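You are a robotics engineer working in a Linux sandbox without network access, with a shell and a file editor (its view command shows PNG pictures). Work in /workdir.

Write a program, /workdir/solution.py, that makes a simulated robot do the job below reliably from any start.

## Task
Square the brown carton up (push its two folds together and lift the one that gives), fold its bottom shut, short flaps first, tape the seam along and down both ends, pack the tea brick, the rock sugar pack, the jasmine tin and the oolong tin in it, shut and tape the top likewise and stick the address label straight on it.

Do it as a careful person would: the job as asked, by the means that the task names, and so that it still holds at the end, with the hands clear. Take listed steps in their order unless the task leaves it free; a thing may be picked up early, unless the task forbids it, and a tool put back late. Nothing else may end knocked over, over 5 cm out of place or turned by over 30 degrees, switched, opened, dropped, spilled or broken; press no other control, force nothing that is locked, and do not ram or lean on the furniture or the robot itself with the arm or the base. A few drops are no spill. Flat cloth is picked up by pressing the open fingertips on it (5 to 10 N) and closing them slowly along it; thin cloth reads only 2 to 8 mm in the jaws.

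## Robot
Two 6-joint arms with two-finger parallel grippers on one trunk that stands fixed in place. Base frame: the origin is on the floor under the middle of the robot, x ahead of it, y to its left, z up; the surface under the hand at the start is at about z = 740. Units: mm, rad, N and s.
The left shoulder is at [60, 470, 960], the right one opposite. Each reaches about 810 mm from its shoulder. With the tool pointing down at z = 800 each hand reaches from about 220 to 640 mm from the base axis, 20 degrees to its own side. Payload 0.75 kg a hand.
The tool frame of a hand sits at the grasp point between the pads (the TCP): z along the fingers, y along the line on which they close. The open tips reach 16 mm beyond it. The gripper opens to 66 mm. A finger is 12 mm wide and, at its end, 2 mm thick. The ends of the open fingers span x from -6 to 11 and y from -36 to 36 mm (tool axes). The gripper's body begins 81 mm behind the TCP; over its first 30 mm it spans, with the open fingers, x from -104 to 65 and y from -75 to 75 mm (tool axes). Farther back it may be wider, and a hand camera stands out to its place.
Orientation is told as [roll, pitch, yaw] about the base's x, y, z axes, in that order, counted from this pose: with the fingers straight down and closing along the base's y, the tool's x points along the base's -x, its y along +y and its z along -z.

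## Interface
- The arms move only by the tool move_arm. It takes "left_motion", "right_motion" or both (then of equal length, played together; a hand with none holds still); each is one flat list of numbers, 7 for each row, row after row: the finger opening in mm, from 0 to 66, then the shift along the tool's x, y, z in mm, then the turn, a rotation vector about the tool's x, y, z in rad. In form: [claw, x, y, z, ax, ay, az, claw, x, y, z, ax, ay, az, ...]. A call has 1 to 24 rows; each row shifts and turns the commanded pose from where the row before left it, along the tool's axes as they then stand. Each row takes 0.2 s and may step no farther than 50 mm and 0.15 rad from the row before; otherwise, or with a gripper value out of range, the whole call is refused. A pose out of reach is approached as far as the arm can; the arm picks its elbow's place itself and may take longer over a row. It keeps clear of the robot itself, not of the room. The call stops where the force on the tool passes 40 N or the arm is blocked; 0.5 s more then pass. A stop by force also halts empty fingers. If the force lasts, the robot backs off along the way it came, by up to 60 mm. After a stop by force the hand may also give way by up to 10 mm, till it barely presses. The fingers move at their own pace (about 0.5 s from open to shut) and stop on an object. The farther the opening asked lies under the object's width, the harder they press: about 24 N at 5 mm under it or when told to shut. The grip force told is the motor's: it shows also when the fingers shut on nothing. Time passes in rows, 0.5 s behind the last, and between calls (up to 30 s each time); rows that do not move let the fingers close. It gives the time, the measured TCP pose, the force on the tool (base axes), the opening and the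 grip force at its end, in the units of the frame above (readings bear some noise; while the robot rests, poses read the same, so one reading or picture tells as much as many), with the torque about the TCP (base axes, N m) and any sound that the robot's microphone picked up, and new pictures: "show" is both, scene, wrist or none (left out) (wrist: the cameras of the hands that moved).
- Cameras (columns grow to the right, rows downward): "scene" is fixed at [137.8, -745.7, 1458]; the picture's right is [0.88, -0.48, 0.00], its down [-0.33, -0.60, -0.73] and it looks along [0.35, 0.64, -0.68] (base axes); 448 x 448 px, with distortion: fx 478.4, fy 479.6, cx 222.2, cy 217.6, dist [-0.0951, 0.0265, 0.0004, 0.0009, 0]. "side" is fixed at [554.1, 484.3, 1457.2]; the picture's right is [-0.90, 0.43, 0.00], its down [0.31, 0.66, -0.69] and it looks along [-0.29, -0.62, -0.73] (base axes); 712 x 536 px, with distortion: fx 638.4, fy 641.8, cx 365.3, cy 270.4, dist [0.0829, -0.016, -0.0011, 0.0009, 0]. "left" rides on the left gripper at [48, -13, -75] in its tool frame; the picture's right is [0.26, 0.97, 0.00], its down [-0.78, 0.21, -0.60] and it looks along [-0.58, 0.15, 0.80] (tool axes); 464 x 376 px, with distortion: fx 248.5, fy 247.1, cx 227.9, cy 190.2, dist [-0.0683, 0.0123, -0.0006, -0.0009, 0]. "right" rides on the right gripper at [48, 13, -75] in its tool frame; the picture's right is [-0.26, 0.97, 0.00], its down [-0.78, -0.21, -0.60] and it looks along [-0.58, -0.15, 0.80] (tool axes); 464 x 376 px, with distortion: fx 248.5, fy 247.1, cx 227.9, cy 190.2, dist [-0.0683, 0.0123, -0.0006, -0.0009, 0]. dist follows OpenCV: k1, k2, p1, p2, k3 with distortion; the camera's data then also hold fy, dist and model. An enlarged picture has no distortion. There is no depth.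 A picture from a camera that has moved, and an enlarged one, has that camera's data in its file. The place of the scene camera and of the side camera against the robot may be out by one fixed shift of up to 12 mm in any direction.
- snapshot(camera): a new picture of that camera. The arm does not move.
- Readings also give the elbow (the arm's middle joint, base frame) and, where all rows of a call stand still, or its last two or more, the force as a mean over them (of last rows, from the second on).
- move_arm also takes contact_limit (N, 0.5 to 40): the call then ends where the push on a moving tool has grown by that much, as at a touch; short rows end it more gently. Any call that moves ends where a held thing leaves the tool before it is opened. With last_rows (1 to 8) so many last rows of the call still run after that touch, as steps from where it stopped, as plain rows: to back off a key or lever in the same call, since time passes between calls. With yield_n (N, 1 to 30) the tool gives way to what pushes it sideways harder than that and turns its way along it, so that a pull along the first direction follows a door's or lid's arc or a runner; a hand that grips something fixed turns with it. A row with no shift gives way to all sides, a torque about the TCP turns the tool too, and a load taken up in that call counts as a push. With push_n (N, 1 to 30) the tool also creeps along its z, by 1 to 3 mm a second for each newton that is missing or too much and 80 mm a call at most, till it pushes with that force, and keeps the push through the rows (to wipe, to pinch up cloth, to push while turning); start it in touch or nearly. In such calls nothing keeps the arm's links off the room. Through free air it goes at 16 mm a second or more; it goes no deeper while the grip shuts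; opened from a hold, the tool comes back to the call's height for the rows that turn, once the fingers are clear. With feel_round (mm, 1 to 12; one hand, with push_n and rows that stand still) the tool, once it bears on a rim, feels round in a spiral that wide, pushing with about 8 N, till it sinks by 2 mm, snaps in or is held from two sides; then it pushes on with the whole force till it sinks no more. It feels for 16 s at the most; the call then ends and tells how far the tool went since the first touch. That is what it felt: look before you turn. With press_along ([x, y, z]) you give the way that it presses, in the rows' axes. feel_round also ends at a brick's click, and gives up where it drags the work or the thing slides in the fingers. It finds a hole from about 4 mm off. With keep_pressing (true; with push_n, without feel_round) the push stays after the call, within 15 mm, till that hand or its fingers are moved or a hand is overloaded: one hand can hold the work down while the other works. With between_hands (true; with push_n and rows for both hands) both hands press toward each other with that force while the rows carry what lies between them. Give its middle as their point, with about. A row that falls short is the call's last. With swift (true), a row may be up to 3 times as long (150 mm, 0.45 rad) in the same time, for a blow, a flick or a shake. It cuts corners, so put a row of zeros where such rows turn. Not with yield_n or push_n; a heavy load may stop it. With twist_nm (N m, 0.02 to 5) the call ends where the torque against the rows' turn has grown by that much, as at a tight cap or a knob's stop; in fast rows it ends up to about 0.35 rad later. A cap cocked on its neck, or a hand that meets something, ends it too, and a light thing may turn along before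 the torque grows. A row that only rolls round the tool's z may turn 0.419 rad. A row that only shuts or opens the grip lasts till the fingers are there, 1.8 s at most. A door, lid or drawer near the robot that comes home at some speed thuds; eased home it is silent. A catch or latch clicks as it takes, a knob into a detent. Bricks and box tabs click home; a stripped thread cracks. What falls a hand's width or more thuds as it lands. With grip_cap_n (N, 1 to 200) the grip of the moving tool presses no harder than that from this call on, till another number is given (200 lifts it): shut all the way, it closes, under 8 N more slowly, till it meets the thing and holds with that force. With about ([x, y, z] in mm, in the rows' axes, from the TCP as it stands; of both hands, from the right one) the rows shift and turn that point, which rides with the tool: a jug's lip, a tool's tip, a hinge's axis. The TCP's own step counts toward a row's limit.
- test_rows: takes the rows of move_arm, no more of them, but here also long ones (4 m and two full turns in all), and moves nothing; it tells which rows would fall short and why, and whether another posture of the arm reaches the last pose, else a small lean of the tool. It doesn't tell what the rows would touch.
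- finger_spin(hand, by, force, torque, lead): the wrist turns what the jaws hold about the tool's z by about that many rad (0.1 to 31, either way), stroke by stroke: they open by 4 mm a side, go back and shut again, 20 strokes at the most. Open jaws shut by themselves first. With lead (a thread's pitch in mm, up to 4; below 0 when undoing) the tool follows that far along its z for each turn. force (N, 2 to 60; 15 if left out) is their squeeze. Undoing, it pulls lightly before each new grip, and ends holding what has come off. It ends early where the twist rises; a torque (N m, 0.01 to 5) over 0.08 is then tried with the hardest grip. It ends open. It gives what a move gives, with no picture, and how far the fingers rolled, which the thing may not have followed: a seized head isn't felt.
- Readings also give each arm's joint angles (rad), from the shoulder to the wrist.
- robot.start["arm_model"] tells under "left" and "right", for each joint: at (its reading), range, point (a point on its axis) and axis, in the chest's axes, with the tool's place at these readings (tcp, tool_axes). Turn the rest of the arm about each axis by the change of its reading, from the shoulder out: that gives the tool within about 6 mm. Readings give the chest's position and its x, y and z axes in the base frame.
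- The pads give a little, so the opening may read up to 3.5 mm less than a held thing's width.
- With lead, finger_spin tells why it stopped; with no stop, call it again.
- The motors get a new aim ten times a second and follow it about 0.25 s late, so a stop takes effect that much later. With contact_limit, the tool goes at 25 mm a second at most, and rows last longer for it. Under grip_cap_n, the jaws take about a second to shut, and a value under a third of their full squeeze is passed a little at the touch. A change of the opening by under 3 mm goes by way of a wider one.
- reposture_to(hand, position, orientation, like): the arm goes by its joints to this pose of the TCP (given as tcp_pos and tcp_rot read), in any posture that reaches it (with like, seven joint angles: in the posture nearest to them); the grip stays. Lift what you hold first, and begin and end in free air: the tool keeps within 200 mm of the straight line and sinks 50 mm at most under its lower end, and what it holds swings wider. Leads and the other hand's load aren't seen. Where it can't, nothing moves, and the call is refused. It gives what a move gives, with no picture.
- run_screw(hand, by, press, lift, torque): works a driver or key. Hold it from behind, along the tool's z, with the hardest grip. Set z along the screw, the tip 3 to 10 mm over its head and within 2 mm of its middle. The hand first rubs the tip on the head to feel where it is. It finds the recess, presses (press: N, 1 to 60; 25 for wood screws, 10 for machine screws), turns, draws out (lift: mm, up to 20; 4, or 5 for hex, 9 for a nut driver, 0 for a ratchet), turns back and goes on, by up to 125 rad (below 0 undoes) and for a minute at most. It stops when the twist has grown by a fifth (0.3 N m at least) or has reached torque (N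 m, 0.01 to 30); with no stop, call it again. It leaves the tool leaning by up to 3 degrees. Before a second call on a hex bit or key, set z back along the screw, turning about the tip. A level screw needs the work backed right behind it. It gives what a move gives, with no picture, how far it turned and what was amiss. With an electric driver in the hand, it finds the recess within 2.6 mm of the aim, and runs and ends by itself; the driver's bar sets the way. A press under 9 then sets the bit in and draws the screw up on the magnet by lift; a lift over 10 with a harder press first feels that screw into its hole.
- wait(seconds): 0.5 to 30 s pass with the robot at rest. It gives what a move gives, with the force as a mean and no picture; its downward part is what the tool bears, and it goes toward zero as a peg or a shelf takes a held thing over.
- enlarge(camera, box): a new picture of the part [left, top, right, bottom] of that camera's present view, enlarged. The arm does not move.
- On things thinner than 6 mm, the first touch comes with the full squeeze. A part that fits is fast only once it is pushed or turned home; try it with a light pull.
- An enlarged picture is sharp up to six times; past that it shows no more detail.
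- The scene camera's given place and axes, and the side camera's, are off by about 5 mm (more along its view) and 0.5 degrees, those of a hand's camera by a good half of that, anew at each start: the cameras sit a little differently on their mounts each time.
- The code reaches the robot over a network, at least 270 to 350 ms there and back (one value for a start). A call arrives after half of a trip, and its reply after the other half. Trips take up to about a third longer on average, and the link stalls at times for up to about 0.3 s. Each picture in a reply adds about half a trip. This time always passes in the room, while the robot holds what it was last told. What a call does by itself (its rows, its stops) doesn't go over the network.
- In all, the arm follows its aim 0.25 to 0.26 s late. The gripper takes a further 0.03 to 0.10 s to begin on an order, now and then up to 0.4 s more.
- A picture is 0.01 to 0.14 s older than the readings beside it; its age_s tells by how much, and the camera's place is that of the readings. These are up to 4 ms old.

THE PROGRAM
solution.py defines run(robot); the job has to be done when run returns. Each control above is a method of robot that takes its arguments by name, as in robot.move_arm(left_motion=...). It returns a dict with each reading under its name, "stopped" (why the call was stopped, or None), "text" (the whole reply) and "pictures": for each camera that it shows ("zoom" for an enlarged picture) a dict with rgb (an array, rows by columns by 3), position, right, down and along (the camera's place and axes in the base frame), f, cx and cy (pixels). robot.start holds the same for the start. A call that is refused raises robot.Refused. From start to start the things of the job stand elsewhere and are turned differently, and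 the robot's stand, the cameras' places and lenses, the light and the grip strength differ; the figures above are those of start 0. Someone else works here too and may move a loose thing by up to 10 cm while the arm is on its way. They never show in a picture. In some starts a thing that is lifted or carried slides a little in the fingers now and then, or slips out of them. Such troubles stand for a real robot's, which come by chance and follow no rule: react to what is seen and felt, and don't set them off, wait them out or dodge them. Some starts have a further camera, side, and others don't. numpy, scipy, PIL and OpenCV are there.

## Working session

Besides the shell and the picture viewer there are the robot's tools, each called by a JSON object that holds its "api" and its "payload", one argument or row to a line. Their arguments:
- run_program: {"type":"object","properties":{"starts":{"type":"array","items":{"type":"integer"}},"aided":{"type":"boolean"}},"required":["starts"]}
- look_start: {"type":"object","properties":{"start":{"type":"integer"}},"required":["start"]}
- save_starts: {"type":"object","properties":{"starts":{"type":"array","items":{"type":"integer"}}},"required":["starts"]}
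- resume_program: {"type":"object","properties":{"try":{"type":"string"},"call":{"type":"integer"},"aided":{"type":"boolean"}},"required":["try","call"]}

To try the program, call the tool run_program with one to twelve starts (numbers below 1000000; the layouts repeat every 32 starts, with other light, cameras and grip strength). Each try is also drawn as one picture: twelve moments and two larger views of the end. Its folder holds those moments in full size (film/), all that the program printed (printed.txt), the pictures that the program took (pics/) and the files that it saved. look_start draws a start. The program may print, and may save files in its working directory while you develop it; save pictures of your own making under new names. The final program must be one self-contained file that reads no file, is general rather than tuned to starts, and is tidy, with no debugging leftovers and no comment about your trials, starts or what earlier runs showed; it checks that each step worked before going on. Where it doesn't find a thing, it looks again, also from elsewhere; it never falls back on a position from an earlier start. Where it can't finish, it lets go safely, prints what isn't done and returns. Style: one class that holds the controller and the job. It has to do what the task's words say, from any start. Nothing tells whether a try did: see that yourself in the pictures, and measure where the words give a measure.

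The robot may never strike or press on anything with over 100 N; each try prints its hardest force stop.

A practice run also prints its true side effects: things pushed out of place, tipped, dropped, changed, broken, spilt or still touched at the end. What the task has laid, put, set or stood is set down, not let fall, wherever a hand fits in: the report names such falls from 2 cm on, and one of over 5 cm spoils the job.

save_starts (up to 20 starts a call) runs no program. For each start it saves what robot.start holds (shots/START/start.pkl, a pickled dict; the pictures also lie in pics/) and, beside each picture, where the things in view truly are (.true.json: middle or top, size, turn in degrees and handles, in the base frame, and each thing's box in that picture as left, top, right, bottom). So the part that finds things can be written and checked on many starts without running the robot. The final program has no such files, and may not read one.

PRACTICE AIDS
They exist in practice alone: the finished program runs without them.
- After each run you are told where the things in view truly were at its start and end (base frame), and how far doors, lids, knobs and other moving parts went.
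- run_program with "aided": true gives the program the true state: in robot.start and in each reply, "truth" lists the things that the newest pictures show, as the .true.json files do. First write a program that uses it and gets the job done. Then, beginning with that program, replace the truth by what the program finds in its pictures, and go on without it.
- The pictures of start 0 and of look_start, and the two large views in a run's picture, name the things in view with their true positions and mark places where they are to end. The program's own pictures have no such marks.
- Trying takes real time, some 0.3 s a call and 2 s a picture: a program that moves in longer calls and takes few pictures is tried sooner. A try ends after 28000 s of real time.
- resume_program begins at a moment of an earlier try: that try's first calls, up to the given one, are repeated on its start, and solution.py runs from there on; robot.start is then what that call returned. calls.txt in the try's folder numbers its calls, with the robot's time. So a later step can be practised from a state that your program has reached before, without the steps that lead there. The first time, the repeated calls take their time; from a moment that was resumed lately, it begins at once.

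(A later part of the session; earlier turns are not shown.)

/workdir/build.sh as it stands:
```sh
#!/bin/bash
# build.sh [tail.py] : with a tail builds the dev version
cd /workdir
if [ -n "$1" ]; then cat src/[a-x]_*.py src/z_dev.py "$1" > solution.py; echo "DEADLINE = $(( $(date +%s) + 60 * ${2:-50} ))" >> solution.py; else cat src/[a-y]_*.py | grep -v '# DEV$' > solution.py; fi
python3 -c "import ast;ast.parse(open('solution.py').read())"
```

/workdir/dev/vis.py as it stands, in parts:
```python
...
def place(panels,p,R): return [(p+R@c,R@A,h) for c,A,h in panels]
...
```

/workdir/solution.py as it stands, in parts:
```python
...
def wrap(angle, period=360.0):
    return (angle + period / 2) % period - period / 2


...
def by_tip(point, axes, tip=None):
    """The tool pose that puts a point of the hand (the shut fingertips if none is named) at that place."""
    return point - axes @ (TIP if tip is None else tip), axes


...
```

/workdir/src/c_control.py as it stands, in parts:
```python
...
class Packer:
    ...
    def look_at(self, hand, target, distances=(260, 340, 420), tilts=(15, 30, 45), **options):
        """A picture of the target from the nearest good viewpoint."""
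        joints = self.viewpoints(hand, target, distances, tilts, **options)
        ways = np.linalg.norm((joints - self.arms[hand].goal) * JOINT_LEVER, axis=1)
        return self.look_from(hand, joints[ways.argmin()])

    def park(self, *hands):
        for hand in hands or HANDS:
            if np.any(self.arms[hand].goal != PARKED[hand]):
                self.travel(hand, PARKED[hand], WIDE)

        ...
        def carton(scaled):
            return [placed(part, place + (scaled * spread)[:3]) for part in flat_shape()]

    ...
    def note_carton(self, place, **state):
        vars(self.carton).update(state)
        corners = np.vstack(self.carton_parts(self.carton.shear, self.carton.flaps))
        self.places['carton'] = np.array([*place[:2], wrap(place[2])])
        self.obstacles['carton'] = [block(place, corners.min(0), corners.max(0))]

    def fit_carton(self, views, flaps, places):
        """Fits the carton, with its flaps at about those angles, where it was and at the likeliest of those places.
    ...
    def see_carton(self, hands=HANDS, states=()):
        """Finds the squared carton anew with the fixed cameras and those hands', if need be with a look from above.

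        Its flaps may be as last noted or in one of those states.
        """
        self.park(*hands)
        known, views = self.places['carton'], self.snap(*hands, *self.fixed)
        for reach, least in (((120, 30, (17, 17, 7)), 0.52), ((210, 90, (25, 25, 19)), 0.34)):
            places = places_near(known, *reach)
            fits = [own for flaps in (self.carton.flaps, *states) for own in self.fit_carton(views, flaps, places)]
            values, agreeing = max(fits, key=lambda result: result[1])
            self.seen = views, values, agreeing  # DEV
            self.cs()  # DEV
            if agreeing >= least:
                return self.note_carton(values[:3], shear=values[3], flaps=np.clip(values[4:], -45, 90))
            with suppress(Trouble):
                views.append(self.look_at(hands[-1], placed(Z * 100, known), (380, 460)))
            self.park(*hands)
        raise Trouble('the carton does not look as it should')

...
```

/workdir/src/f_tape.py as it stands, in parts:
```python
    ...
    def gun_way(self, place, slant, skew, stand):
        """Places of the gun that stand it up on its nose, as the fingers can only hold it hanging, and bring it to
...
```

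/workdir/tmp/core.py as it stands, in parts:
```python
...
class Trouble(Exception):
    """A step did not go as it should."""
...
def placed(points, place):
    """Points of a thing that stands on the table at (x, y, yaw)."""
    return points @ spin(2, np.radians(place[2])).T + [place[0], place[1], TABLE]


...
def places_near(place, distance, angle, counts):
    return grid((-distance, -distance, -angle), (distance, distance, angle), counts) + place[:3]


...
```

```bash
cd /workdir && python3 - <<'E'
p='src/c_control.py'; s=open(p).read()
old=s[s.index("        for reach, least in (((120"):s.index("        raise Trouble('the carton does not look as it should')")]
new='''        for wide in (False, True):
            if wide:
                with suppress(Trouble):
                    views.append(self.look_at(hands[-1], placed(Z * 100, known), (380, 460)))
                self.park(*hands)
            places = places_near(known, *((210, 90, (25, 25, 19)) if wide else (120, 30, (17, 17, 7))))
            fits = [own for flaps in (self.carton.flaps, *states) for own in self.fit_carton(views, flaps, places)]
            values, agreeing = max(fits, key=lambda result: result[1])
            self.seen = views, values, agreeing  # DEV
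            self.cs()  # DEV
            if agreeing >= (0.34 if wide else 0.52):
                return self.note_carton(values[:3], shear=values[3], flaps=np.clip(values[4:], -45, 90))
'''
s=s.replace(old,new); open(p,'w').write(s)
E
cat src/h_pack.py src/i_label.py src/g_turn.py
```

```text
    # ------------------------------------------------------------------------------------------------------ packing

    def gap_around(self, name, places, height):
        """How far one of the goods in each of those places is from the other things, at that height."""
        model = self.models[name]
        rim = model.parts[0] if model.round else ring(model.length / 2, model.width / 2, 0)
        return self.free_around(swept(rim * (1, 1, 0) + Z * height, np.array(places)), (name,))

    def is_free(self, name, places):
        return (places[:, 0] > self.edge + 45) & (self.gap_around(name, places, 10) > 8)

    def grasp_room(self, hand, name, places, tilt, roll=0):
        """The room for taking a thing up from each of those places, and from all that look alike."""
        model = self.models[name]
        plans = [gripping(model, same, tilt, roll) for place in places for same in alike(model, place)]
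        room = self.room(hand, plans, gap=WIDE, ignore=(name, 'table', OTHER[hand])).reshape(len(places), -1)
        return np.minimum(room, self.gap_around(name, places, LABEL_HEIGHT)[:, None] * 2)

    def pick(self, hand, name, tilt, roll=0):
        """Takes up one of the goods, after a last look at it between the open fingers."""
        model, place = self.models[name], self.places[name]
        self.note(name, alike(model, place)[self.grasp_room(hand, name, [place], tilt, roll).argmax()])
        self.park(OTHER[hand])
        self.travel(hand, gripping(model, self.places[name], tilt, roll)[0], WIDE, margin=30)
        self.settle(hand, within=3)
        place = self.places[name] + self.see_again(name, self.snap(hand))
        way = gripping(model, place, tilt, roll)
        self.go(hand, way[1], step=20)
        self.settle(hand, within=1.5)
        self.go(hand, way[2], step=12)
        self.settle(hand, within=2.5)
        if abs(self.grip(hand, 0) - model.width + 1) > 5:
            self.grip(hand, WIDE)
            self.go(hand, way[0])
            self.fallen.add(name)
            raise Trouble(f'the {name} was missed')
        self.rep('shut', hand); print(self.true_place(name))  # DEV
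        position, axes = self.pose(hand)
        self.note(name, place)
        self.hold(hand, name, (placed(np.zeros(3), place) - position) @ axes * [1, 0, 1], axes.T @ turn(Z, place[2]))
        self.go(hand, way[-1], step=20)

    def lower(self, hand, pose):
        """Lowers one of the goods to that pose, or till it rests on something, and lets go of it."""
        arm, width = self.arms[hand], self.models[self.arms[hand].load.name].width
        for up in (32, 22, 12, 0):
            self.go(hand, shifted(pose, Z * up), step=8)
            if self.pose(hand)[0][2] > self.aim(hand)[0][2] + 8:
                break
            if up == 12:
                self.settle(hand)
        if self.opening(hand) < width - 8:
            raise Trouble(f'the {arm.load.name} is not in the hand')
        arm.load = EMPTY
        self.go(hand, (*self.aim(hand), -Z * 2), step=5)
        self.rep('down', hand)  # DEV
        self.grip(hand, min(width + 9, WIDE))

    def set_down(self, hand, place):
        """Sets the goods that a hand holds on the table."""
        name, pose = self.arms[hand].load.name, self.carrying(hand, placed(np.zeros(3), place), turn(Z, place[2]))
        self.travel(hand, shifted(pose, Z * 65), margin=30)
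        self.settle(hand, within=3)
        self.lower(hand, pose)
        self.arms[hand].gap = WIDE
        self.go(hand, (*backed(pose, 20), Z * 0), backed(pose, 70), step=20)
        self.note(name, place)

    def free_hands(self):
        """Puts back whatever a hand still holds."""
        for hand, arm in self.arms.items():
            if arm.load.name == 'tape gun':
                self.lay_gun_down()
            elif arm.load.name:
                self.set_down(hand, self.places[arm.load.name])

    def slide_goods(self, name):
        """Slides a thing that no hand can take, under two fingertips, to where one can."""
        model, place = self.models[name], self.places[name]
        goals = places_near(place, 80, 0 if model.round else 50, (9, 9, 1 if model.round else 7))
        goals = goals[np.linalg.norm((goals - place)[:, :2], axis=1) > 1]
        goals = goals[np.all([self.is_free(name, place + (goals - place) * t) for t in (0.4, 0.7, 1)], 0)]
        rooms = [self.grasp_room(hand, name, goals, tilt).max(1) for hand, tilt in product(HANDS, (12, 30))]
        merit = np.minimum(np.max(rooms, 0), 22) - np.linalg.norm(goals - place, axis=1) * 0.05

        def plan(hand, goal, swing, tilt):
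            ahead = bearing(np.r_[place[:2], 0] - SHOULDER[hand]) + swing
            way = [by_tip(placed(Z * model.height, place + change), lean(ahead + change[2], tilt), TIP_EDGE)
                   for change in np.linspace(0, goal - place, 4)]
            return [shifted(way[0], Z * 35), *way, shifted(way[-1], Z * 35)]

        options = list(product(HANDS, goals[np.argsort(-merit)[:25]], (0, 20, -20, 40, -40), (30, 42, 54)))
        rooms = [self.room(hand, [plan(*option) for option in options if option[0] == hand], gap=26,
                           ignore=(name, OTHER[hand])) for hand in HANDS]
        best = (np.minimum(rooms, 14) - np.linspace(0, 8, len(options) // 2)).argmax()
        if np.ravel(rooms)[best] < 0:
            raise Trouble(f'there is no room to take the {name}')
        hand, way = options[best][0], plan(*options[best])
        print('   slide', name, np.ravel(rooms)[best], options[best])  # DEV
        self.park(OTHER[hand])
        self.travel(hand, way[0], 26, margin=30)
        self.settle(hand)
        self.go(hand, (*way[1], -Z * 5), (*way[2], unit(way[2][0] - way[1][0]) * 2 - Z * 5), *way[3:5], step=9)
        self.go(hand, (*way[5], Z * 0), step=15)
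        self.note(name, options[best][1])

    def carry(self, name, goals):
        """Moves one of the goods to the first of the goals that leaves room, or at least to where it can be taken."""
        plans = []
        for hand, tilt, roll in product(HANDS, (20, 32, 8, 44), (0, 180)):
            taking = min(self.grasp_room(hand, name, [self.places[name]], tilt, roll).max(), 16) - len(plans) * 0.5
            if taking > max([4] + [plan[0] for plan in plans]):
                room = np.minimum(self.grasp_room(hand, name, goals, tilt, roll), taking)
                k, way = np.unravel_index(room.argmax(), room.shape)
                plans.append((room.max(), hand, tilt, roll, alike(self.models[name], goals[k])[way]))
        room, hand, tilt, roll, goal = max(plans, key=lambda plan: plan[0], default=[0] * 5)
        if room < 4:
            return self.slide_goods(name)
        print('   carry', name, room, hand, tilt, roll, goal)  # DEV
        self.pick(hand, name, tilt, roll)
        self.set_down(hand, goal)

    def set_aside(self, name):
        """Moves one of the goods to the left, as far as a hand can take it."""
        self.free_hands()
        self.see(name)
        spots = grid((300, -60, -90), (540, 270, 60), (9, 12, 1 if self.models[name].round else 6))
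        reach = np.linalg.norm(spots[:, :2] - SHOULDER['left'][:2], axis=1)
        self.carry(name, spots[reach.argsort()][(self.is_free(name, spots) & (reach < 660))[reach.argsort()]])

    def gather(self):
        """Fetches the goods that only the right hand can reach, before the carton stands in its way."""
        for name, _ in product(GOODS, range(3)):
            if np.linalg.norm(self.places[name][:2] - SHOULDER['left'][:2]) > 690:
                self.attempt(self.set_aside, name)

    def bring_near(self, name):
        """A step toward a place where the right hand can take a thing in the way that fits into the carton."""
        spots = grid((260, -80, 0), (500, 100, 165), (13, 10, 1 if self.models[name].round else 12))
        spots = spots[self.is_free(name, spots)]
        room = self.grasp_room('right', name, spots, SLOTS[name][3]).max(1)
        if (room > 14).sum() > 2:
            return self.carry(name, spots[np.argsort(-room)[:min(25, (room > 14).sum())]])
        others = [other for other in GOODS if other in self.obstacles and other != name]
        if not others:
            raise Trouble(f'there is no room to pass the {name} on')
        self.set_aside(min(others, key=lambda other: np.linalg.norm(self.places[other][:2] - (370, -20))))

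    def lower_in(self, name):
        """Sets what the right hand holds on the carton's floor; the hand passes between the flaps on a slant."""
        x, y, yaw, _ = SLOTS[name]

        def above(up):
            point = np.array([x, y, 2 * BOARD + 1 + up]) - heading(yaw) * np.clip((up - 85) / 2, 0, 40)
            place = self.places['carton']
            return self.carrying('right', placed(point, place), turn(Z, place[2] + yaw))

        self.travel('right', above(215), margin=30)
        self.see_carton(('left',))
        if self.astray(1.3):
            raise Trouble('the carton has been moved')
        way = [above(up) for up in (215, 165, 110, 85, 50)]
        for pose in way[1:]:
            self.go('right', pose, step=14)
            self.settle('right')
        self.lower('right', above(0))
        self.tr(); print(self.true_place(name), placed((x, y, 0), self.places['carton']))  # DEV
        self.go('right', (*way[-1], Z * 0), *way[-2::-1], step=14)

    def in_carton(self):
        """The goods of which a whole patch of colour shows in the carton, in one of two looks from above."""
        self.park('left')
        place, shown = self.places['carton'], set()
        points = placed(grid((-100, -70, 30), (100, 70, 30), (41, 29, 1)), place)
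        viewpoints = self.viewpoints('right', placed(Z * 25, place), (320, 370, 420), (0, 8), margin=35)
        for joints in spread_out(viewpoints, 2):
            view = self.look_from('right', joints)
            for name in GOODS:
                patches = cv2.blur((view.masks[name] & view.masks['lit']).astype(np.float32), (15, 15))
                print('   in carton', name, round(float(sample(patches, project(view, points)).max()), 2))  # DEV
                if sample(patches, project(view, points)).max() > 0.42:
                    shown.add(name)
        return shown

    def pack_one(self, name):
        self.free_hands()
        if self.astray():
            self.line_up()
        if name in self.fallen and name in self.in_carton():
            return self.obstacles.pop(name, None)
        for _ in range(6):
            if self.grasp_room('right', name, [self.see(name)], SLOTS[name][3]).max() > 6:
                self.pick('right', name, SLOTS[name][3])
                return self.lower_in(name)
            self.bring_near(name)
        raise Trouble(f'the {name} cannot be brought within reach')

    def on_table(self, name):
        """Whether one of the goods, which does not show in the carton, is found outside of it."""
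        try:
            self.seek(name, self.snap(*self.cameras))
        except Trouble:
            print(f'The {name} was set into the carton, but does not show there, nor on the table.')
        return name in self.obstacles

    def pack(self):
        self.attempt(self.line_up)
        missing = list(GOODS)
        for _ in range(3):
            for name in missing:
                self.attempt(self.pack_one, name, tries=6)
            shown = self.attempt(self.in_carton)
            missing = [name for name in GOODS if name not in shown and self.on_table(name)]
            if not missing:
                return
        raise Trouble(f'the {missing[0]} is not in the carton')

    # ---------------------------------------------------------------------------------------------------- labelling

    def label_ways(self):
        """The left hand's poses that peel the label off by its free end, and those that lay it on the far flap."""
        place, top = self.places['label'], self.top_height()

        def ways(skew, roll, pitch):
            def axes(pitch):
                return turn(Y, pitch) @ turn(Z, skew) @ frame(X, Y * roll)

            taking = [by_tip(placed((x, 0, LABEL_HEIGHT + z), place), turn(Z, place[2]) @ axes(pitch + more))
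                      for x, z, more in ((-38, -2, 0), (-36, 12, 3), (-30, 30, 5), (-25, 55, 5), (-30, 110, 0))]
            laying = [self.on_carton(LABEL_SPOT + (x, 0, top + z), turn(Z, 180) @ axes(17))[:2]
                      for x, z in ((26, 70), (26, 44), (32, 30), (36, 18), (37, 9), (60, 12), (90, 30))]
            return [backed(taking[0], 40)] + taking, laying

        options = list(product((0, -12, 20, -20, 28, -28, -36), (1, -1), (20, 15, 27)))
        takings, layings = zip(*(ways(*option) for option in options))
        room = np.minimum(self.room('left', takings, gap=24, ignore=('label',)),
                          self.room('left', layings, gap=0, ignore=('carton',)))
        best = (np.minimum(room, 20) - np.abs(options) @ (0.1, 0, 0.1)).argmax()
        self.left_room = room[best], options[best]  # DEV
        if room[best] < -8:
            raise Trouble('the left hand has no room to take the label')
        return takings[best], layings[best]

    def find_label(self, views, parts):
        """By how much a label of that shape is shifted and turned from its spot on the carton's top."""
        def shape(change):
            moved = [part @ turn(Z, change[2]).T + (change[0], change[1], self.top_height()) for part in parts]
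            return [placed(part + LABEL_SPOT, self.places['carton']) for part in moved]

        fits = [fit(views, shape, (0, y, yaw), (8, 8, 6), (12, 6, 2.5), inside='white', outside=('coloured', 'table'))
                for y, yaw in product((0, -14, 14), (0, -12, 12))]
        change, agreeing = max(fits, key=lambda result: result[1])
        self.seen = views, change, agreeing, shape(change); print('   label', change, round(agreeing, 2))  # DEV
        if agreeing < 0.3:
            raise Trouble('the label is not where it should be')
        return change

    def pressing_label(self, along, up=0.0, force=0.0):
        point = LABEL_SPOT + (along - up * 0.6, 0, self.top_height() + up)
        return self.on_carton(point, lean(0, 28), Z * -force, TIP_EDGE)

    def take_label(self):
        """Brings the label over its spot, and returns the poses that lay it down from there."""
        self.see('label')
        taking, laying = self.label_ways()
        self.travel('left', taking[0], 24)
        self.settle('left')
        self.see_again('label', self.snap('left', *self.fixed))
        self.go('left', taking[1], step=10)
        self.settle('left', within=1.5)
        self.grip('left', 0)
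        self.go('left', *taking[2:], step=8)
        self.arms['left'].load = HELD_LABEL
        try:
            self.travel('left', laying[0], margin=30)
        finally:
            self.arms['left'].load = EMPTY
        self.settle('left', within=1.5)
        self.travel('right', self.pressing_label(-25, 130)[:2], WIDE, show='wrist')
        change = self.find_label([self.view('right', self.reading['pictures']['right'])], hanging_label((26, 0, 70)))
        lab(self, 'over')  # DEV
        spot, twist = placed(LABEL_SPOT, self.places['carton']), turn(Z, -change[2])
        seen = spot + turn(Z, self.places['carton'][2]) @ (0, change[1], 0)
        return [(spot + twist @ (position - seen), twist @ axes) for position, axes in laying]

    def stick_label(self, laying):
        """Lays the label down from its far end. The right fingers hold it while the left ones come off its glue."""
        self.go('left', *laying[:2], step=6)
        self.settle('left', within=1.5)
        self.go('left', *laying[2:5], step=5)
        lab(self, 'laid')  # DEV
        self.arms['right'].gap = 40
        self.go('right', self.pressing_label(-25, 15))
        self.go('right', self.pressing_label(-25, 0, 7), step=6)
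        lab(self, 'held'); self.rep()  # DEV
        self.grip('left', 8)
        self.go('left', *laying[5:], step=5)
        lab(self, 'off')  # DEV
        self.go('right', self.pressing_label(-25, 12), step=10)
        self.park('left')

    def press_label(self):
        """Presses the label on all over, and checks that it lies straight."""
        self.travel('right', self.pressing_label(-40, 12)[:2], margin=10)
        for gap, alongs in ((46, (-40, -13, 13, 40)), (0, (40, 13, -13, -40))):
            self.grip('right', gap)
            for along in alongs:
                over, on = self.pressing_label(along, 10), self.pressing_label(along, 0, 8)
                self.go('right', over, on, on, over, step=9)
        self.go('right', self.pressing_label(-40, 60))
        self.see_carton()
        spot = placed(LABEL_SPOT + Z * self.top_height(), self.places['carton'])
        view = self.look_at('right', spot, (200, 260), (10, 25))
        change = self.find_label([view], [grid((-50, -35, 0), (50, 35, 0.2))])
        lab(self, 'end')  # DEV
        if abs(change[2]) > 6:
            raise Trouble('the label is not straight')

    def label(self):
        """Sticks the label on, at the work place or else where the carton stands."""
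        try:
            self.attempt(self.line_up, tries=2)
        except Trouble:
            self.attempt(self.see_carton)
        self.stick_label(self.attempt(self.take_label))
        self.attempt(self.press_label)

    # ------------------------------------------------------------------------------------- moving the whole carton

    def end_ways(self, stops):
        """Poses for a fingertip of each hand at the carton's end walls.

        A stop tells the carton's place, how far off the wall the tip is, where on it (y and z), and its push.
        """
        def way(hand, side, swings, tilts):
            def plan(swing, tilt):
                return [self.on_carton((side * (HALF_LONG + off), y, z), lean(90 + side * 90 + swing, tilt),
                                       X * -side * push, place=place) for place, off, y, z, push in stops]

            return self.choose(hand, plan, swings, tilts, gap=0, ignore=('carton', OTHER[hand]))

        return {'left': way('left', 1, (-10, -20, 0, -30, 10, 22, 34), (60, 66, 54, 72, 48)),
                'right': way('right', -1, (-25, -32, -39, -18, -48, 0), (64, 70, 58, 52))}

    def follow(self, ways):
        """Brings both hands to the start of their ways, and takes them along these together."""
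        for hand, way in ways.items():
            self.travel(hand, way[0][:2], 0, margin=30)
        self.settle(*HANDS, within=3)
        for k in range(1, len(ways['left'])):
            self.move({hand: way[k:k + 1] for hand, way in ways.items()}, step=10)
            self.rep(str(k)); self.tr()  # DEV

    def astray(self, slack=1.0):
        return apart(self.places['carton'], self.homes['carton'], 25 * slack, 9 * slack)

    def slide_carton(self):
        """Slides the standing carton to its work place between two fingertips."""
        start, goal, z = self.places['carton'], self.homes['carton'], self.middle_height() + 10
        stops = [(start, 45, 0, z, 0), (start, 2, 0, z, 0)]
        stops += [(start + way_to(start, goal) * t, 2, 0, z, 7) for t in (0, 0.5, 1)]
        self.follow(self.end_ways(stops + [(goal, 2, 0, z, 0), (goal, 45, 0, z, 0)]))
        self.note_carton(goal)

    def line_up(self, slack=1.0):
        """Looks at the standing carton, and takes it back to its work place if it has strayed from there."""
        self.see_carton(states=[SPRUNG])
        for _ in range(3):
            if not self.astray(slack):
                return
            if self.carton.sealed or min(self.carton.flaps) > 30:
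                self.slide_carton()
            else:
                self.stand_up()
            self.see_carton()

    def tip_over(self):
        """Lifts the carton between two fingertips, off its middle, so that it swings round onto its far wall."""
        self.line_up(2)
        place, near, below = self.places['carton'], 56.0, 25.0
        start, rest = self.middle_height() - below, HALF_WIDE + near
        stops = [(45, near, start, 0), (2, near, start, 0), (2, near, start, 8), (2, near, 200, 8), (2, 45, 168, 8),
                 (2, below, rest, 8), (2, below, rest, 0), (45, below, rest, 0)]
        with self.keeping_out((-92, -170, 0), (92, 190, 340)):
            ways = self.end_ways([(place, *stop) for stop in stops])
        self.follow(ways)
        self.note_carton(place, lying=True, sealed=True, flaps=[0] * 4)
        try:
            self.attempt(self.see_carton, tries=2)
        except Trouble:
            self.note_carton(place, lying=False, sealed=False, flaps=SHUT)
            raise
```

```bash
cd /workdir && sed -n 215,454p src/c_control.py; sed -n '598,$p' src/c_control.py
```

```text
        """For each set of joint angles, the arm's least distance from the room, the robot and the things.

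        The robot keeps clear of itself by its own readings, so the arm must do so also where these put it.
        """
        centres, radii = self.spheres(hand, joints, gap)
        told = self.spheres(hand, joints - self.arms[hand].offset, gap)[0] - self.arms[hand].shift
        distances = [distance_to(box, centres) for box in ROBOT_BODY + self.boxes(*ignore, unseen=True)]
        distances.append(distance_to(ROBOT_BODY[0], told))
        if 'table' not in ignore:
            distances.append(centres[..., 2] - TABLE)
        if OTHER[hand] not in ignore:
            others, sizes = self.spheres(OTHER[hand], self.arms[OTHER[hand]].goal)
            distances.append((cdist(centres.reshape(-1, 3), others) - sizes - 15).min(1).reshape(centres.shape[:-1]))
        return (np.min(distances, 0) - radii).min(-1)

    def room(self, hand, plans, flipped=None, **options):
        """For each list of poses, the least of its clearance and of what is left of reach and joint travel."""
        if not len(plans):
            raise Trouble(f'the {hand} hand has nowhere to go')
        joints, slack = self.solve(hand, *(np.array([[pose[k] for pose in plan] for plan in plans]) for k in (0, 1)),
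                                   flipped)
        off_base = np.linalg.norm((forward(hand, joints)[3] - SHOULDER[hand])[..., :2], axis=-1) - 170
        room = np.min([slack * 2 - 10, joint_room(joints - self.arms[hand].offset) * 200, off_base], 0).min(1)
        room[(np.abs(np.diff(joints, axis=1)) > 2.5).any((1, 2))] = -100
        usable = room >= min(0, room.max())
        room[usable] = np.minimum(room[usable], self.clearance(hand, joints[usable], **options).min(1))
        return room

    def choose(self, hand, make, *choices, enough=20, least=0, **options):
        """The poses that make gives for the first of the choices with enough room, or else for that with the most."""
        ranks = list(product(*(range(len(values)) for values in choices)))
        plans = [make(*(values[k] for values, k in zip(choices, rank))) for rank in ranks]
        room = self.room(hand, plans, **options)
        best = (np.minimum(room, enough) - np.sum(ranks, 1) * 0.7).argmax()
        self.left_room = room[best], [values[k] for values, k in zip(choices, ranks[best])], plans[best]  # DEV
        if room[best] < least:
            raise Trouble(f'the {hand} hand has no room')
        return plans[best]

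    def route(self, hand, goal, margin):
        """Joint waypoints from the arm's goal to a new one that keep the margin, as far as the two ends allow."""
        ends = np.array([self.arms[hand].goal, goal])
        at_ends = self.clearance(hand, ends)

        def clear(joints):
            away = np.linalg.norm((joints[:, None] - ends) * JOINT_LEVER, axis=2)
            return self.clearance(hand, joints) >= np.minimum((at_ends - 3 + away * 0.12).min(1), margin)

        def passable(a, b):
            return clear(np.linspace(a, b, int(np.linalg.norm((b - a) * JOINT_LEVER) / 18) + 3)).all()

        if passable(*ends):
            return [goal]
        nodes = list(ends)
        for position, axes in (self.pose_at(hand, q) for q in ends):
            home = unit((SHOULDER[hand] - position) * [1, 1, 0])
            steps = grid((0, 0, 0), (180, 140, 200), (4, 3, 3))[1:] @ [Z, -axes[:, 2], home]
            nodes += list(self.solve(hand, position + steps, axes)[0])
        mixed = ends[0] + self.random.random((400, 6)) * (ends[1] - ends[0])
        nodes = np.vstack([nodes, mixed + self.random.normal((0, -0.3, 0, 0, 0, 0), 0.35, (400, 6))])
        usable = (joint_room(nodes) > 0.05) & (nodes[:, 4] * goal[4] > 0) & clear(nodes)
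        nodes = np.vstack([ends, nodes[2:][usable[2:]]])
        costs, checked = cdist(nodes * JOINT_LEVER, nodes * JOINT_LEVER) + 60, set()
        for _ in range(600):
            before = dijkstra(costs ** 1.3, indices=1, return_predecessors=True)[1]
            if before[0] < 0:
                break
            path = [0]
            while path[-1] != 1:
                path.append(before[path[-1]])
            for edge in zip(path, path[1:]):
                if edge not in checked and not passable(*nodes[list(edge)]):
                    costs[edge] = costs[edge[::-1]] = np.inf
                    break
                checked.add(edge)
            else:
                return list(nodes[path[1:]])
        raise Trouble(f'there is no free way for the {hand} arm')

    def travel(self, hand, goal, gap=None, margin=40, **options):
        """Takes a hand through free air to a pose, or to a set of joint angles."""
        arm = self.arms[hand]
        if isinstance(goal, tuple):
            goal, slack = self.solve(hand, *goal)
            if slack < 0 or joint_room(goal - arm.offset) < -0.03:
                raise Trouble(f'a pose is out of the {hand} arm\'s reach')
        arm.gap = arm.gap if gap is None or arm.load.name else gap
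        if goal[4] * arm.goal[4] < 0:
            self.travel(hand, self.crossing(hand, arm.goal[4] < 0))
            self.cross_wrist(hand)
        way = self.route(hand, goal, margin)
        arm.goal, arm.trim, arm.force = goal, np.zeros(6), np.zeros(3)
        self.play({hand: [self.order(hand, q, arm.force) for q in way + [goal]]}, **options)

    @staticmethod
    def crossing(hand, flipped):
        return CROSSING * MIRROR[hand] * np.r_[1, 1, 1, 1, -1 if flipped else 1, 1]

    def cross_wrist(self, hand):
        """Takes a wrist through its straight posture and bends it the other way."""
        arm = self.arms[hand]
        arm.goal, arm.trim = self.crossing(hand, arm.goal[4] > 0), np.zeros(6)
        self.reposture(hand)
        if np.abs(self.joints(hand) - arm.goal).max() > 0.25:
            self.take_over(hand, True)
            raise Trouble('the wrist did not bend over')

    def back_off(self, hand):
        """Draws a hand away from whatever it touches. It keeps hold of a thing that it carries."""
        arm = self.arms[hand]
        self.take_over(hand)
        if arm.load.name and self.opening(hand) < 12:
            self.note(arm.load.name, np.r_[self.carried(hand)[0][:2], 0])
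            self.fallen.add(arm.load.name)
            arm.load = EMPTY
        if not arm.load.name and self.opening(hand) > 1 and self.reading[hand + '_grasp_force'] > 3:
            self.grip(hand, min(self.opening(hand) + 20, WIDE))
        if self.room(hand, [[self.aim(hand)]])[0] < 25:
            ways = [[shifted(backed(self.aim(hand), back * t), Z * up * t) for t in (0.3, 0.6, 1)]
                    for back, up in ((70, 0), (60, 30), (30, 60), (0, 70), (35, 10), (0, 30))]
            self.go(hand, *ways[np.argmax(self.room(hand, ways) - np.arange(len(ways)))], step=15)
        if self.room(hand, [[self.aim(hand)]], ignore=('carton',))[0] > 0:
            self.reposture(hand)

    def attempt(self, step, *arguments, tries=4):
        """Does a step; if it goes wrong, the hands back off and it is begun again."""
        for left in range(tries)[::-1]:
            try:
                return step(*arguments)
            except Trouble as trouble:
                if not left:
                    raise
                print(f'Once more, as {trouble}.')
            for hand in HANDS:
                with suppress(Trouble):
                    self.back_off(hand)

    # ----------------------------------------------------------------------------------------------------- looking

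    def camera_pose(self, view, offset, shift, mount):
        """Where a picture was taken from, given the errors of the arm's readings and of the camera's mount."""
        told = true = self.cameras[view.camera].first.told
        if view.camera in HANDS:
            position, axes = forward(view.camera, view.joints + offset)[:2]
            told, true = ((p + a @ HAND_CAMERA[view.camera][0], a) for p, a in (view.tool, (position + shift, axes)))
        position, axes = nudged(true, mount)
        change = axes @ told[1].T
        return position + change @ (view.told[0] - told[0]), change @ view.told[1]

    def locate(self, view):
        arm = self.arms.get(view.camera, SimpleNamespace(offset=0, shift=0))
        view.pose = self.camera_pose(view, arm.offset, arm.shift, self.cameras[view.camera].mount)

    def view(self, name, picture):
        view, camera = make_view(picture), self.cameras[name]
        view.camera = name
        if name in HANDS:
            view.joints, view.tool = self.told_joints(name), self.told_pose(name)
        self.locate(view)
        tint = table_tint(view) if len(camera.tints) < 9 else None
        camera.tints += [] if tint is None else [tint]
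        view.warmth, view.masks = colour_masks(view.rgb, np.median(camera.tints or [PLAIN_TINT], 0))
        return view

    def snap(self, *names):
        return [self.view(name, self.robot.snapshot(camera=name)['pictures'][name]) for name in names]

    def viewpoints(self, hand, target, distances, tilts, azimuths=range(0, 360, 30), margin=50):
        """Joint angles at which a hand's camera has the target in view ahead of the fingers."""
        ray = frame(HAND_CAMERA[hand][1], X)
        poses = []
        for tilt in tilts:
            for azimuth in azimuths:
                along = heading(azimuth) * sin(tilt) - Z * cos(tilt)
                for roll in range(0, 360, 30):
                    axes = frame(along, heading(azimuth + 180)) @ turn(Z, roll) @ ray.T
                    poses += [(target - along * d - axes @ HAND_CAMERA[hand][0], axes) for d in distances]
        joints, slack = self.solve(hand, *map(np.array, zip(*poses)))
        joints = joints[(slack > 35) & (joint_room(joints) > 0.25)]
        joints = joints[self.clearance(hand, joints) > margin] if len(joints) else joints
        if not len(joints):
            raise Trouble(f'the {hand} camera cannot be brought to bear')
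        positions, axes = self.pose_at(hand, joints)
        boxes = [box for box in self.boxes() if distance_to(box, target) > 10]
        unseen = hidden(boxes, (positions + axes @ HAND_CAMERA[hand][0])[:, None], target + ring(25, 25, 0)).sum(1)
        return joints[unseen == unseen.min()]

    def look_from(self, hand, goal):
        self.travel(hand, goal, WIDE, show='wrist')
        return self.view(hand, self.reading['pictures'][hand])

    def look_at(self, hand, target, distances=(260, 340, 420), tilts=(15, 30, 45), **options):
        """A picture of the target from the nearest good viewpoint."""
        joints = self.viewpoints(hand, target, distances, tilts, **options)
        ways = np.linalg.norm((joints - self.arms[hand].goal) * JOINT_LEVER, axis=1)
        return self.look_from(hand, joints[ways.argmin()])

    def park(self, *hands):
        for hand in hands or HANDS:
            if np.any(self.arms[hand].goal != PARKED[hand]):
                self.travel(hand, PARKED[hand], WIDE)

    # ------------------------------------------------------------------------------------------------- calibration

    def adjust(self, views, place, reaches):
        """Fits the errors of both arms and of all cameras, and the flat carton's place, to the carton's outline."""
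        names = list(self.cameras)
        spread = np.concatenate([(50, 50, 10)] + [ARM_SPREAD if name in HANDS else FIXED_SPREAD for name in names])
        values = np.zeros(len(spread))

        def errors_of(name, scaled):
            first = 3 + 15 * names.index(name)
            return np.split((scaled * spread)[first:first + 15], [6, 9])

        def carton(scaled):
            return [placed(part, place + (scaled * spread)[:3]) for part in flat_shape()]

        def errors(scaled):
            corners = np.vstack(carton(scaled))
            return np.concatenate([misses(edges, corners, self.camera_pose(edges.view, *errors_of(edges.view.camera,
                                   scaled))) * edges.scale * 0.5 for edges in matches] + [scaled])

        for reach in reaches:
            matches = [match(view, carton(values), reach) for view in views]
            result = least_squares(errors, values, loss='soft_l1', max_nfev=12)
            values = result.x
            for name in names:
                offset, shift, self.cameras[name].mount = errors_of(name, values)
                if name in HANDS:
                    self.arms[name].goal = self.arms[name].goal + offset - self.arms[name].offset
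                    self.arms[name].offset, self.arms[name].shift = offset, shift
            for view in views:
                self.locate(view)
        corners = np.vstack(carton(values))
        agreeing = [(np.abs(misses(edges, corners)) < 2.5).sum() / max(1, len(edges.edges)) for edges in matches]
        return place + (values * spread)[:3], np.array(agreeing)

    def calibrate(self):
        """Looks at the flat carton from many postures to learn how far the arms and cameras are from their readings."""
        self.obstacles = {'unseen': [block((0, 0, 0), (150, -900, 0), (900, 900, 110)),
        raise Trouble(f'the {name} has been moved')

    def survey(self):
        """Calibrates, and finds the things on the table and the table's front edge."""
        views = self.calibrate()
        for hand, y, tilts in (('left', 80, (25, 35)), ('left', 240, (0, 15)), ('right', -540, (0, 15))):
            views.append(self.look_at(hand, np.array([420, y, TABLE]), (380, 440), tilts))
        views += self.snap(*self.fixed)
        for name in MODELS:
            self.seek(name, views)
        self.fallen.clear()
        del self.obstacles['unseen']
        points = grid((150, -650, TABLE), (330, 350, TABLE), (37, 40, 1)).reshape(37, 40, 3)
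        shown = sum(sample(view.masks['table'], project(view, points)) for view in views).sum(1)
        self.edge = points[np.argmax(shown > shown.max() / 2), 0, 0]

    def free_around(self, points, ignore=('carton',)):
        """For each set of points, its least distance from the things on the table."""
        return np.min([distance_to(box, points).min(-1) for box in self.boxes(*ignore)], 0)
```

```bash
cd /workdir && sed -i 's/(0.34 if wide else 0.52)/(0.38 if wide else 0.52)/' src/c_control.py && ./build.sh && python3 dev/lint.py | grep -v "undefined top"; awk 'length>120 {print FILENAME": "FNR}' solution.py; grep -n "DEV\|self.seen\|left_room\|self.rep\|self.tr(" solution.py; cp solution.py tmp/final_109.py; diff tmp/final_108.py solution.py | head -150
```

```text
unused __init__
unknown attrs set() never read set()
solution.py: 1642
solution.py: 1723
989:        self.reposture(hand)
1009:            self.reposture(hand)
1129:            self.reposture(hand)
1182,1183c1182,1186
<     def fit_carton(self, views, flaps):
<         """Fits the carton with its flaps at about those angles: place, shear and flap angles, and the agreement."""
---
>     def fit_carton(self, views, flaps, places):
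>         """Fits the carton, with its flaps at about those angles, where it was and at the likeliest of those places.
> 
>         Each fit gives the place, the shear and the flaps' angles, and the agreement.
>         """
1187c1190
<         known, shear = self.places['carton'], self.carton.shear
---
>         shear, spread = self.carton.shear, (20, 20, 8, 5, 6, 6, 6, 6)
1189,1191c1192,1193
<         sought = search(views, 'card', points, places_near(known, 120, 30, (17, 17, 7)))[0]
<         return [fit(views, shape, np.r_[place, shear, flaps], (20, 20, 8, 5, 6, 6, 6, 6),
<                     outside=('table', 'white', 'dark')) for place in (known, sought)]
---
>         return [fit(views, shape, np.r_[place, shear, flaps], spread, outside=('table', 'white', 'dark'))
>                 for place in (self.places['carton'], search(views, 'card', points, places)[0])]
1194c1196
<         """Finds the squared carton anew with the fixed cameras and those hands' cameras.
---
>         """Finds the squared carton anew with the fixed cameras and those hands', if need be with a look from above.
1198,1205c1200,1212
<         if hands:
<             self.park(*hands)
<         views = self.snap(*hands, *self.fixed)
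<         fits = [result for flaps in (self.carton.flaps, *states) for result in self.fit_carton(views, flaps)]
<         values, agreeing = max(fits, key=lambda result: result[1])
<         if agreeing < 0.4:
<             raise Trouble('the carton does not look as it should')
<         self.note_carton(values[:3], shear=values[3], flaps=np.clip(values[4:], -45, 90))
---
>         self.park(*hands)
>         known, views = self.places['carton'], self.snap(*hands, *self.fixed)
>         for wide in (False, True):
>             if wide:
>                 with suppress(Trouble):
>                     views.append(self.look_at(hands[-1], placed(Z * 100, known), (380, 460)))
>                 self.park(*hands)
>             places = places_near(known, *((210, 90, (25, 25, 19)) if wide else (120, 30, (17, 17, 7))))
>             fits = [own for flaps in (self.carton.flaps, *states) for own in self.fit_carton(views, flaps, places)]
>             values, agreeing = max(fits, key=lambda result: result[1])
>             if agreeing >= (0.38 if wide else 0.52):
>                 return self.note_carton(values[:3], shear=values[3], flaps=np.clip(values[4:], -45, 90))
>         raise Trouble('the carton does not look as it should')
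1620c1627,1630
<         """Poses that draw the fallen gun to its place, or a part of the way. One on edge is then laid over flat."""
---
>         """Poses that draw the fallen gun to its place, or a part of the way. One on edge is then laid over flat.
> 
>         Ways on which the gun would sweep into another thing come last.
>         """
1626a1637,1638
>         body = np.vstack([grid(low, high, (4, 2, 2)) for low, high in model.boxes]) - model.grip * (1, 1, 0)
>         t = np.array([0, 0.01, 0.2, 0.4, 0.6, 0.8, 0.99, 1])
1628,1631c1640,1652
<         def plan(share, goal, over, tilt, roll):
<             begin, end, twist = placed(model.grip, place), placed(model.grip, goal), wrap(goal[2] - place[2])
<             way = [(begin + (end - begin) * share * t + Z * 8 * (0 < t < 1),
<                     lean(place[2] + twist * share * t * t, tilt, roll)) for t in (0, 0.01, 0.2, 0.4, 0.6, 0.8, 0.99, 1)]
---
>         def stops(share, turning, goal):
>             begin, end = placed(model.grip, place)[:2], placed(model.grip, goal)[:2]
>             return np.c_[begin + np.outer(t * share, end - begin), place[2] + wrap(goal[2] - place[2]) * turning * t * t]
> 
>         def fit_to_try(careful, share, turning, goal):
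>             way = stops(share, turning, goal)
>             gaps = self.free_around(swept(body, way), ('tape gun',))
>             gets_on = turning == 1 or apart(way[0], way[-1], 50, 20)
>             return gets_on and (gaps.min() > min(gaps[0], 10) - 4 or not careful)
> 
>         def plan(share, turning, goal, over, tilt, roll):
>             way = [(placed(Z * (model.grip[2] + lift), stop), lean(stop[2], tilt, roll))
>                    for stop, lift in zip(stops(share, turning, goal), 8 * (t % 1 > 0))]
1633c1654
<             for angle in np.linspace(0, over * (share == 1), 4)[1:]:
---
>             for angle in np.linspace(0, over * (turning == 1), 4)[1:]:
1638c1659,1662
<         for share in (1, 0.6, 0.3):
---
>         aside = [place + heading(way) * 170 for way in (-90, -70, -110, -50)]
>         courses = (1, 1, goals), (1, 0.5, goals), (0.6, 0.6, goals), (0.6, 0, goals), (1, 0, aside), (0.3, 0.3, goals)
>         for careful, (share, turning, ends) in product((True, False), courses):
>             ends = [goal for goal in ends if fit_to_try(careful, share, turning, goal)]
1640,1641c1664,1665
<                 return self.choose('right', partial(plan, share), goals, overs, tilts, (180, 0), enough=8, least=-2,
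<                                    flipped=False, gap=model.gap, ignore=('tape gun',))
---
>                 return self.choose('right', partial(plan, share, turning), ends, overs, tilts, (180, 0), enough=8,
>                                    least=-2, flipped=False, gap=model.gap, ignore=('tape gun',))
1683c1707
<             if model is GUN_FLAT and not apart(place, self.homes['tape gun'], 35, 25):
---
>             if model is GUN_FLAT and not apart(place, self.homes['tape gun'], 26, 11):
1693,1696c1717,1723
<     def choose_gun_way(self, place, seat):
<         """Tool poses for the gun's way when it sits so in the fingers, after one above its place."""
<         def plan(*choices):
<             way = [by_tip(origin, axes @ seat[1].T, seat[0]) for origin, axes in self.gun_way(place, *choices)]
---
>     def choose_gun_way(self, place, origin, axes):
>         """Tool poses for the gun's way when it sits so in the fingers, after one above its place.
> 
>         If it sits too askew for the arm's reach, the way counts on the table to turn it straighter.
>         """
>         def plan(twist, *choices):
>             way = [by_tip(point, own @ (twist @ axes).T, twist @ origin) for point, own in self.gun_way(place, *choices)]
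1699,1700c1726,1731
<         return self.choose('right', plan, np.arange(0, 14, 0.7), (0, 6, 12), GUN_STANDS, enough=3, least=-6,
<                            flipped=True, gap=GUN_FLAT.gap, ignore=('tape gun', 'table'))
---
>         for share in (0, 0.5, 1):
>             with suppress(Trouble):
>                 return self.choose('right', partial(plan, rotation(rotation_vector(ON_GUN @ axes.T) * share)),
>                                    np.arange(0, 14, 0.7), (0, 6, 12), GUN_STANDS, enough=3, least=-6, flipped=True,
>                                    gap=GUN_FLAT.gap, ignore=('tape gun', 'table'))
>         raise Trouble('there is no room to swing the tape gun')
1705c1736
<         way = self.choose_gun_way(self.fetch_gun(), seat)
---
>         way = self.choose_gun_way(self.fetch_gun(), *seat)
1731c1762
<         way = self.choose_gun_way(place, (right.load.origin, right.load.axes))
---
>         way = self.choose_gun_way(place, right.load.origin, right.load.axes)
2163c2194
<         """The goods whose colour shows in the carton in one of two looks from above."""
---
>         """The goods of which a whole patch of colour shows in the carton, in one of two looks from above."""
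2170c2201,2204
<             shown |= {name for name in GOODS if sample(view.masks[name], project(view, points)).sum() > 15}
---
>             for name in GOODS:
>                 patches = cv2.blur((view.masks[name] & view.masks['lit']).astype(np.float32), (15, 15))
>                 if sample(patches, project(view, points)).max() > 0.42:
>                     shown.add(name)
2185a2220,2227
>     def on_table(self, name):
>         """Whether one of the goods, which does not show in the carton, is found outside of it."""
>         try:
>             self.seek(name, self.snap(*self.cameras))
>         except Trouble:
>             print(f'The {name} was set into the carton, but does not show there, nor on the table.')
>         return name in self.obstacles
> 
2188,2195c2230,2232
<         for name in GOODS:
```

```bash
cd /workdir && python3 - <<'E'
p='src/f_tape.py'; s=open(p).read()
s=s.replace("""            begin, end = placed(model.grip, place)[:2], placed(model.grip, goal)[:2]
            return np.c_[begin + np.outer(t * share, end - begin), place[2] + wrap(goal[2] - place[2]) * turning * t * t]
""","""            begin, end, twist = placed(model.grip, place)[:2], placed(model.grip, goal)[:2], wrap(goal[2] - place[2])
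            return np.c_[begin + np.outer(t * share, end - begin), place[2] + twist * turning * t * t]
""")
s=s.replace("""            way = [by_tip(point, own @ (twist @ axes).T, twist @ origin) for point, own in self.gun_way(place, *choices)]
""","""            way = [by_tip(spot, own @ (twist @ axes).T, twist @ origin) for spot, own in self.gun_way(place, *choices)]
""")
open(p,'w').write(s)
E
./build.sh && awk 'length>120 {print FILENAME": "FNR}' solution.py; cp solution.py tmp/final_109.py; (OMP_NUM_THREADS=1 timeout 300 python3 tmp/d13.py 0 1 2>&1 | tail -8); cmp solution.py tmp/final_109.py
```

```text
16 [ 642 -584  152]>9 | 
18 [ 477 -786   76]>8 | 
20 [ 667 -573  141]>9 | 
22 [ 626 -799  125]>9 | 
24 [ 342 -800   66]>9 | 
26 [ 593 -800  126]>8 | 
28 [ 268 -528    9]>8 | 
30 [ 647 -511  163]>8 [ 564 -497  163]>9 [ 564 -667  163]>9 | 
```

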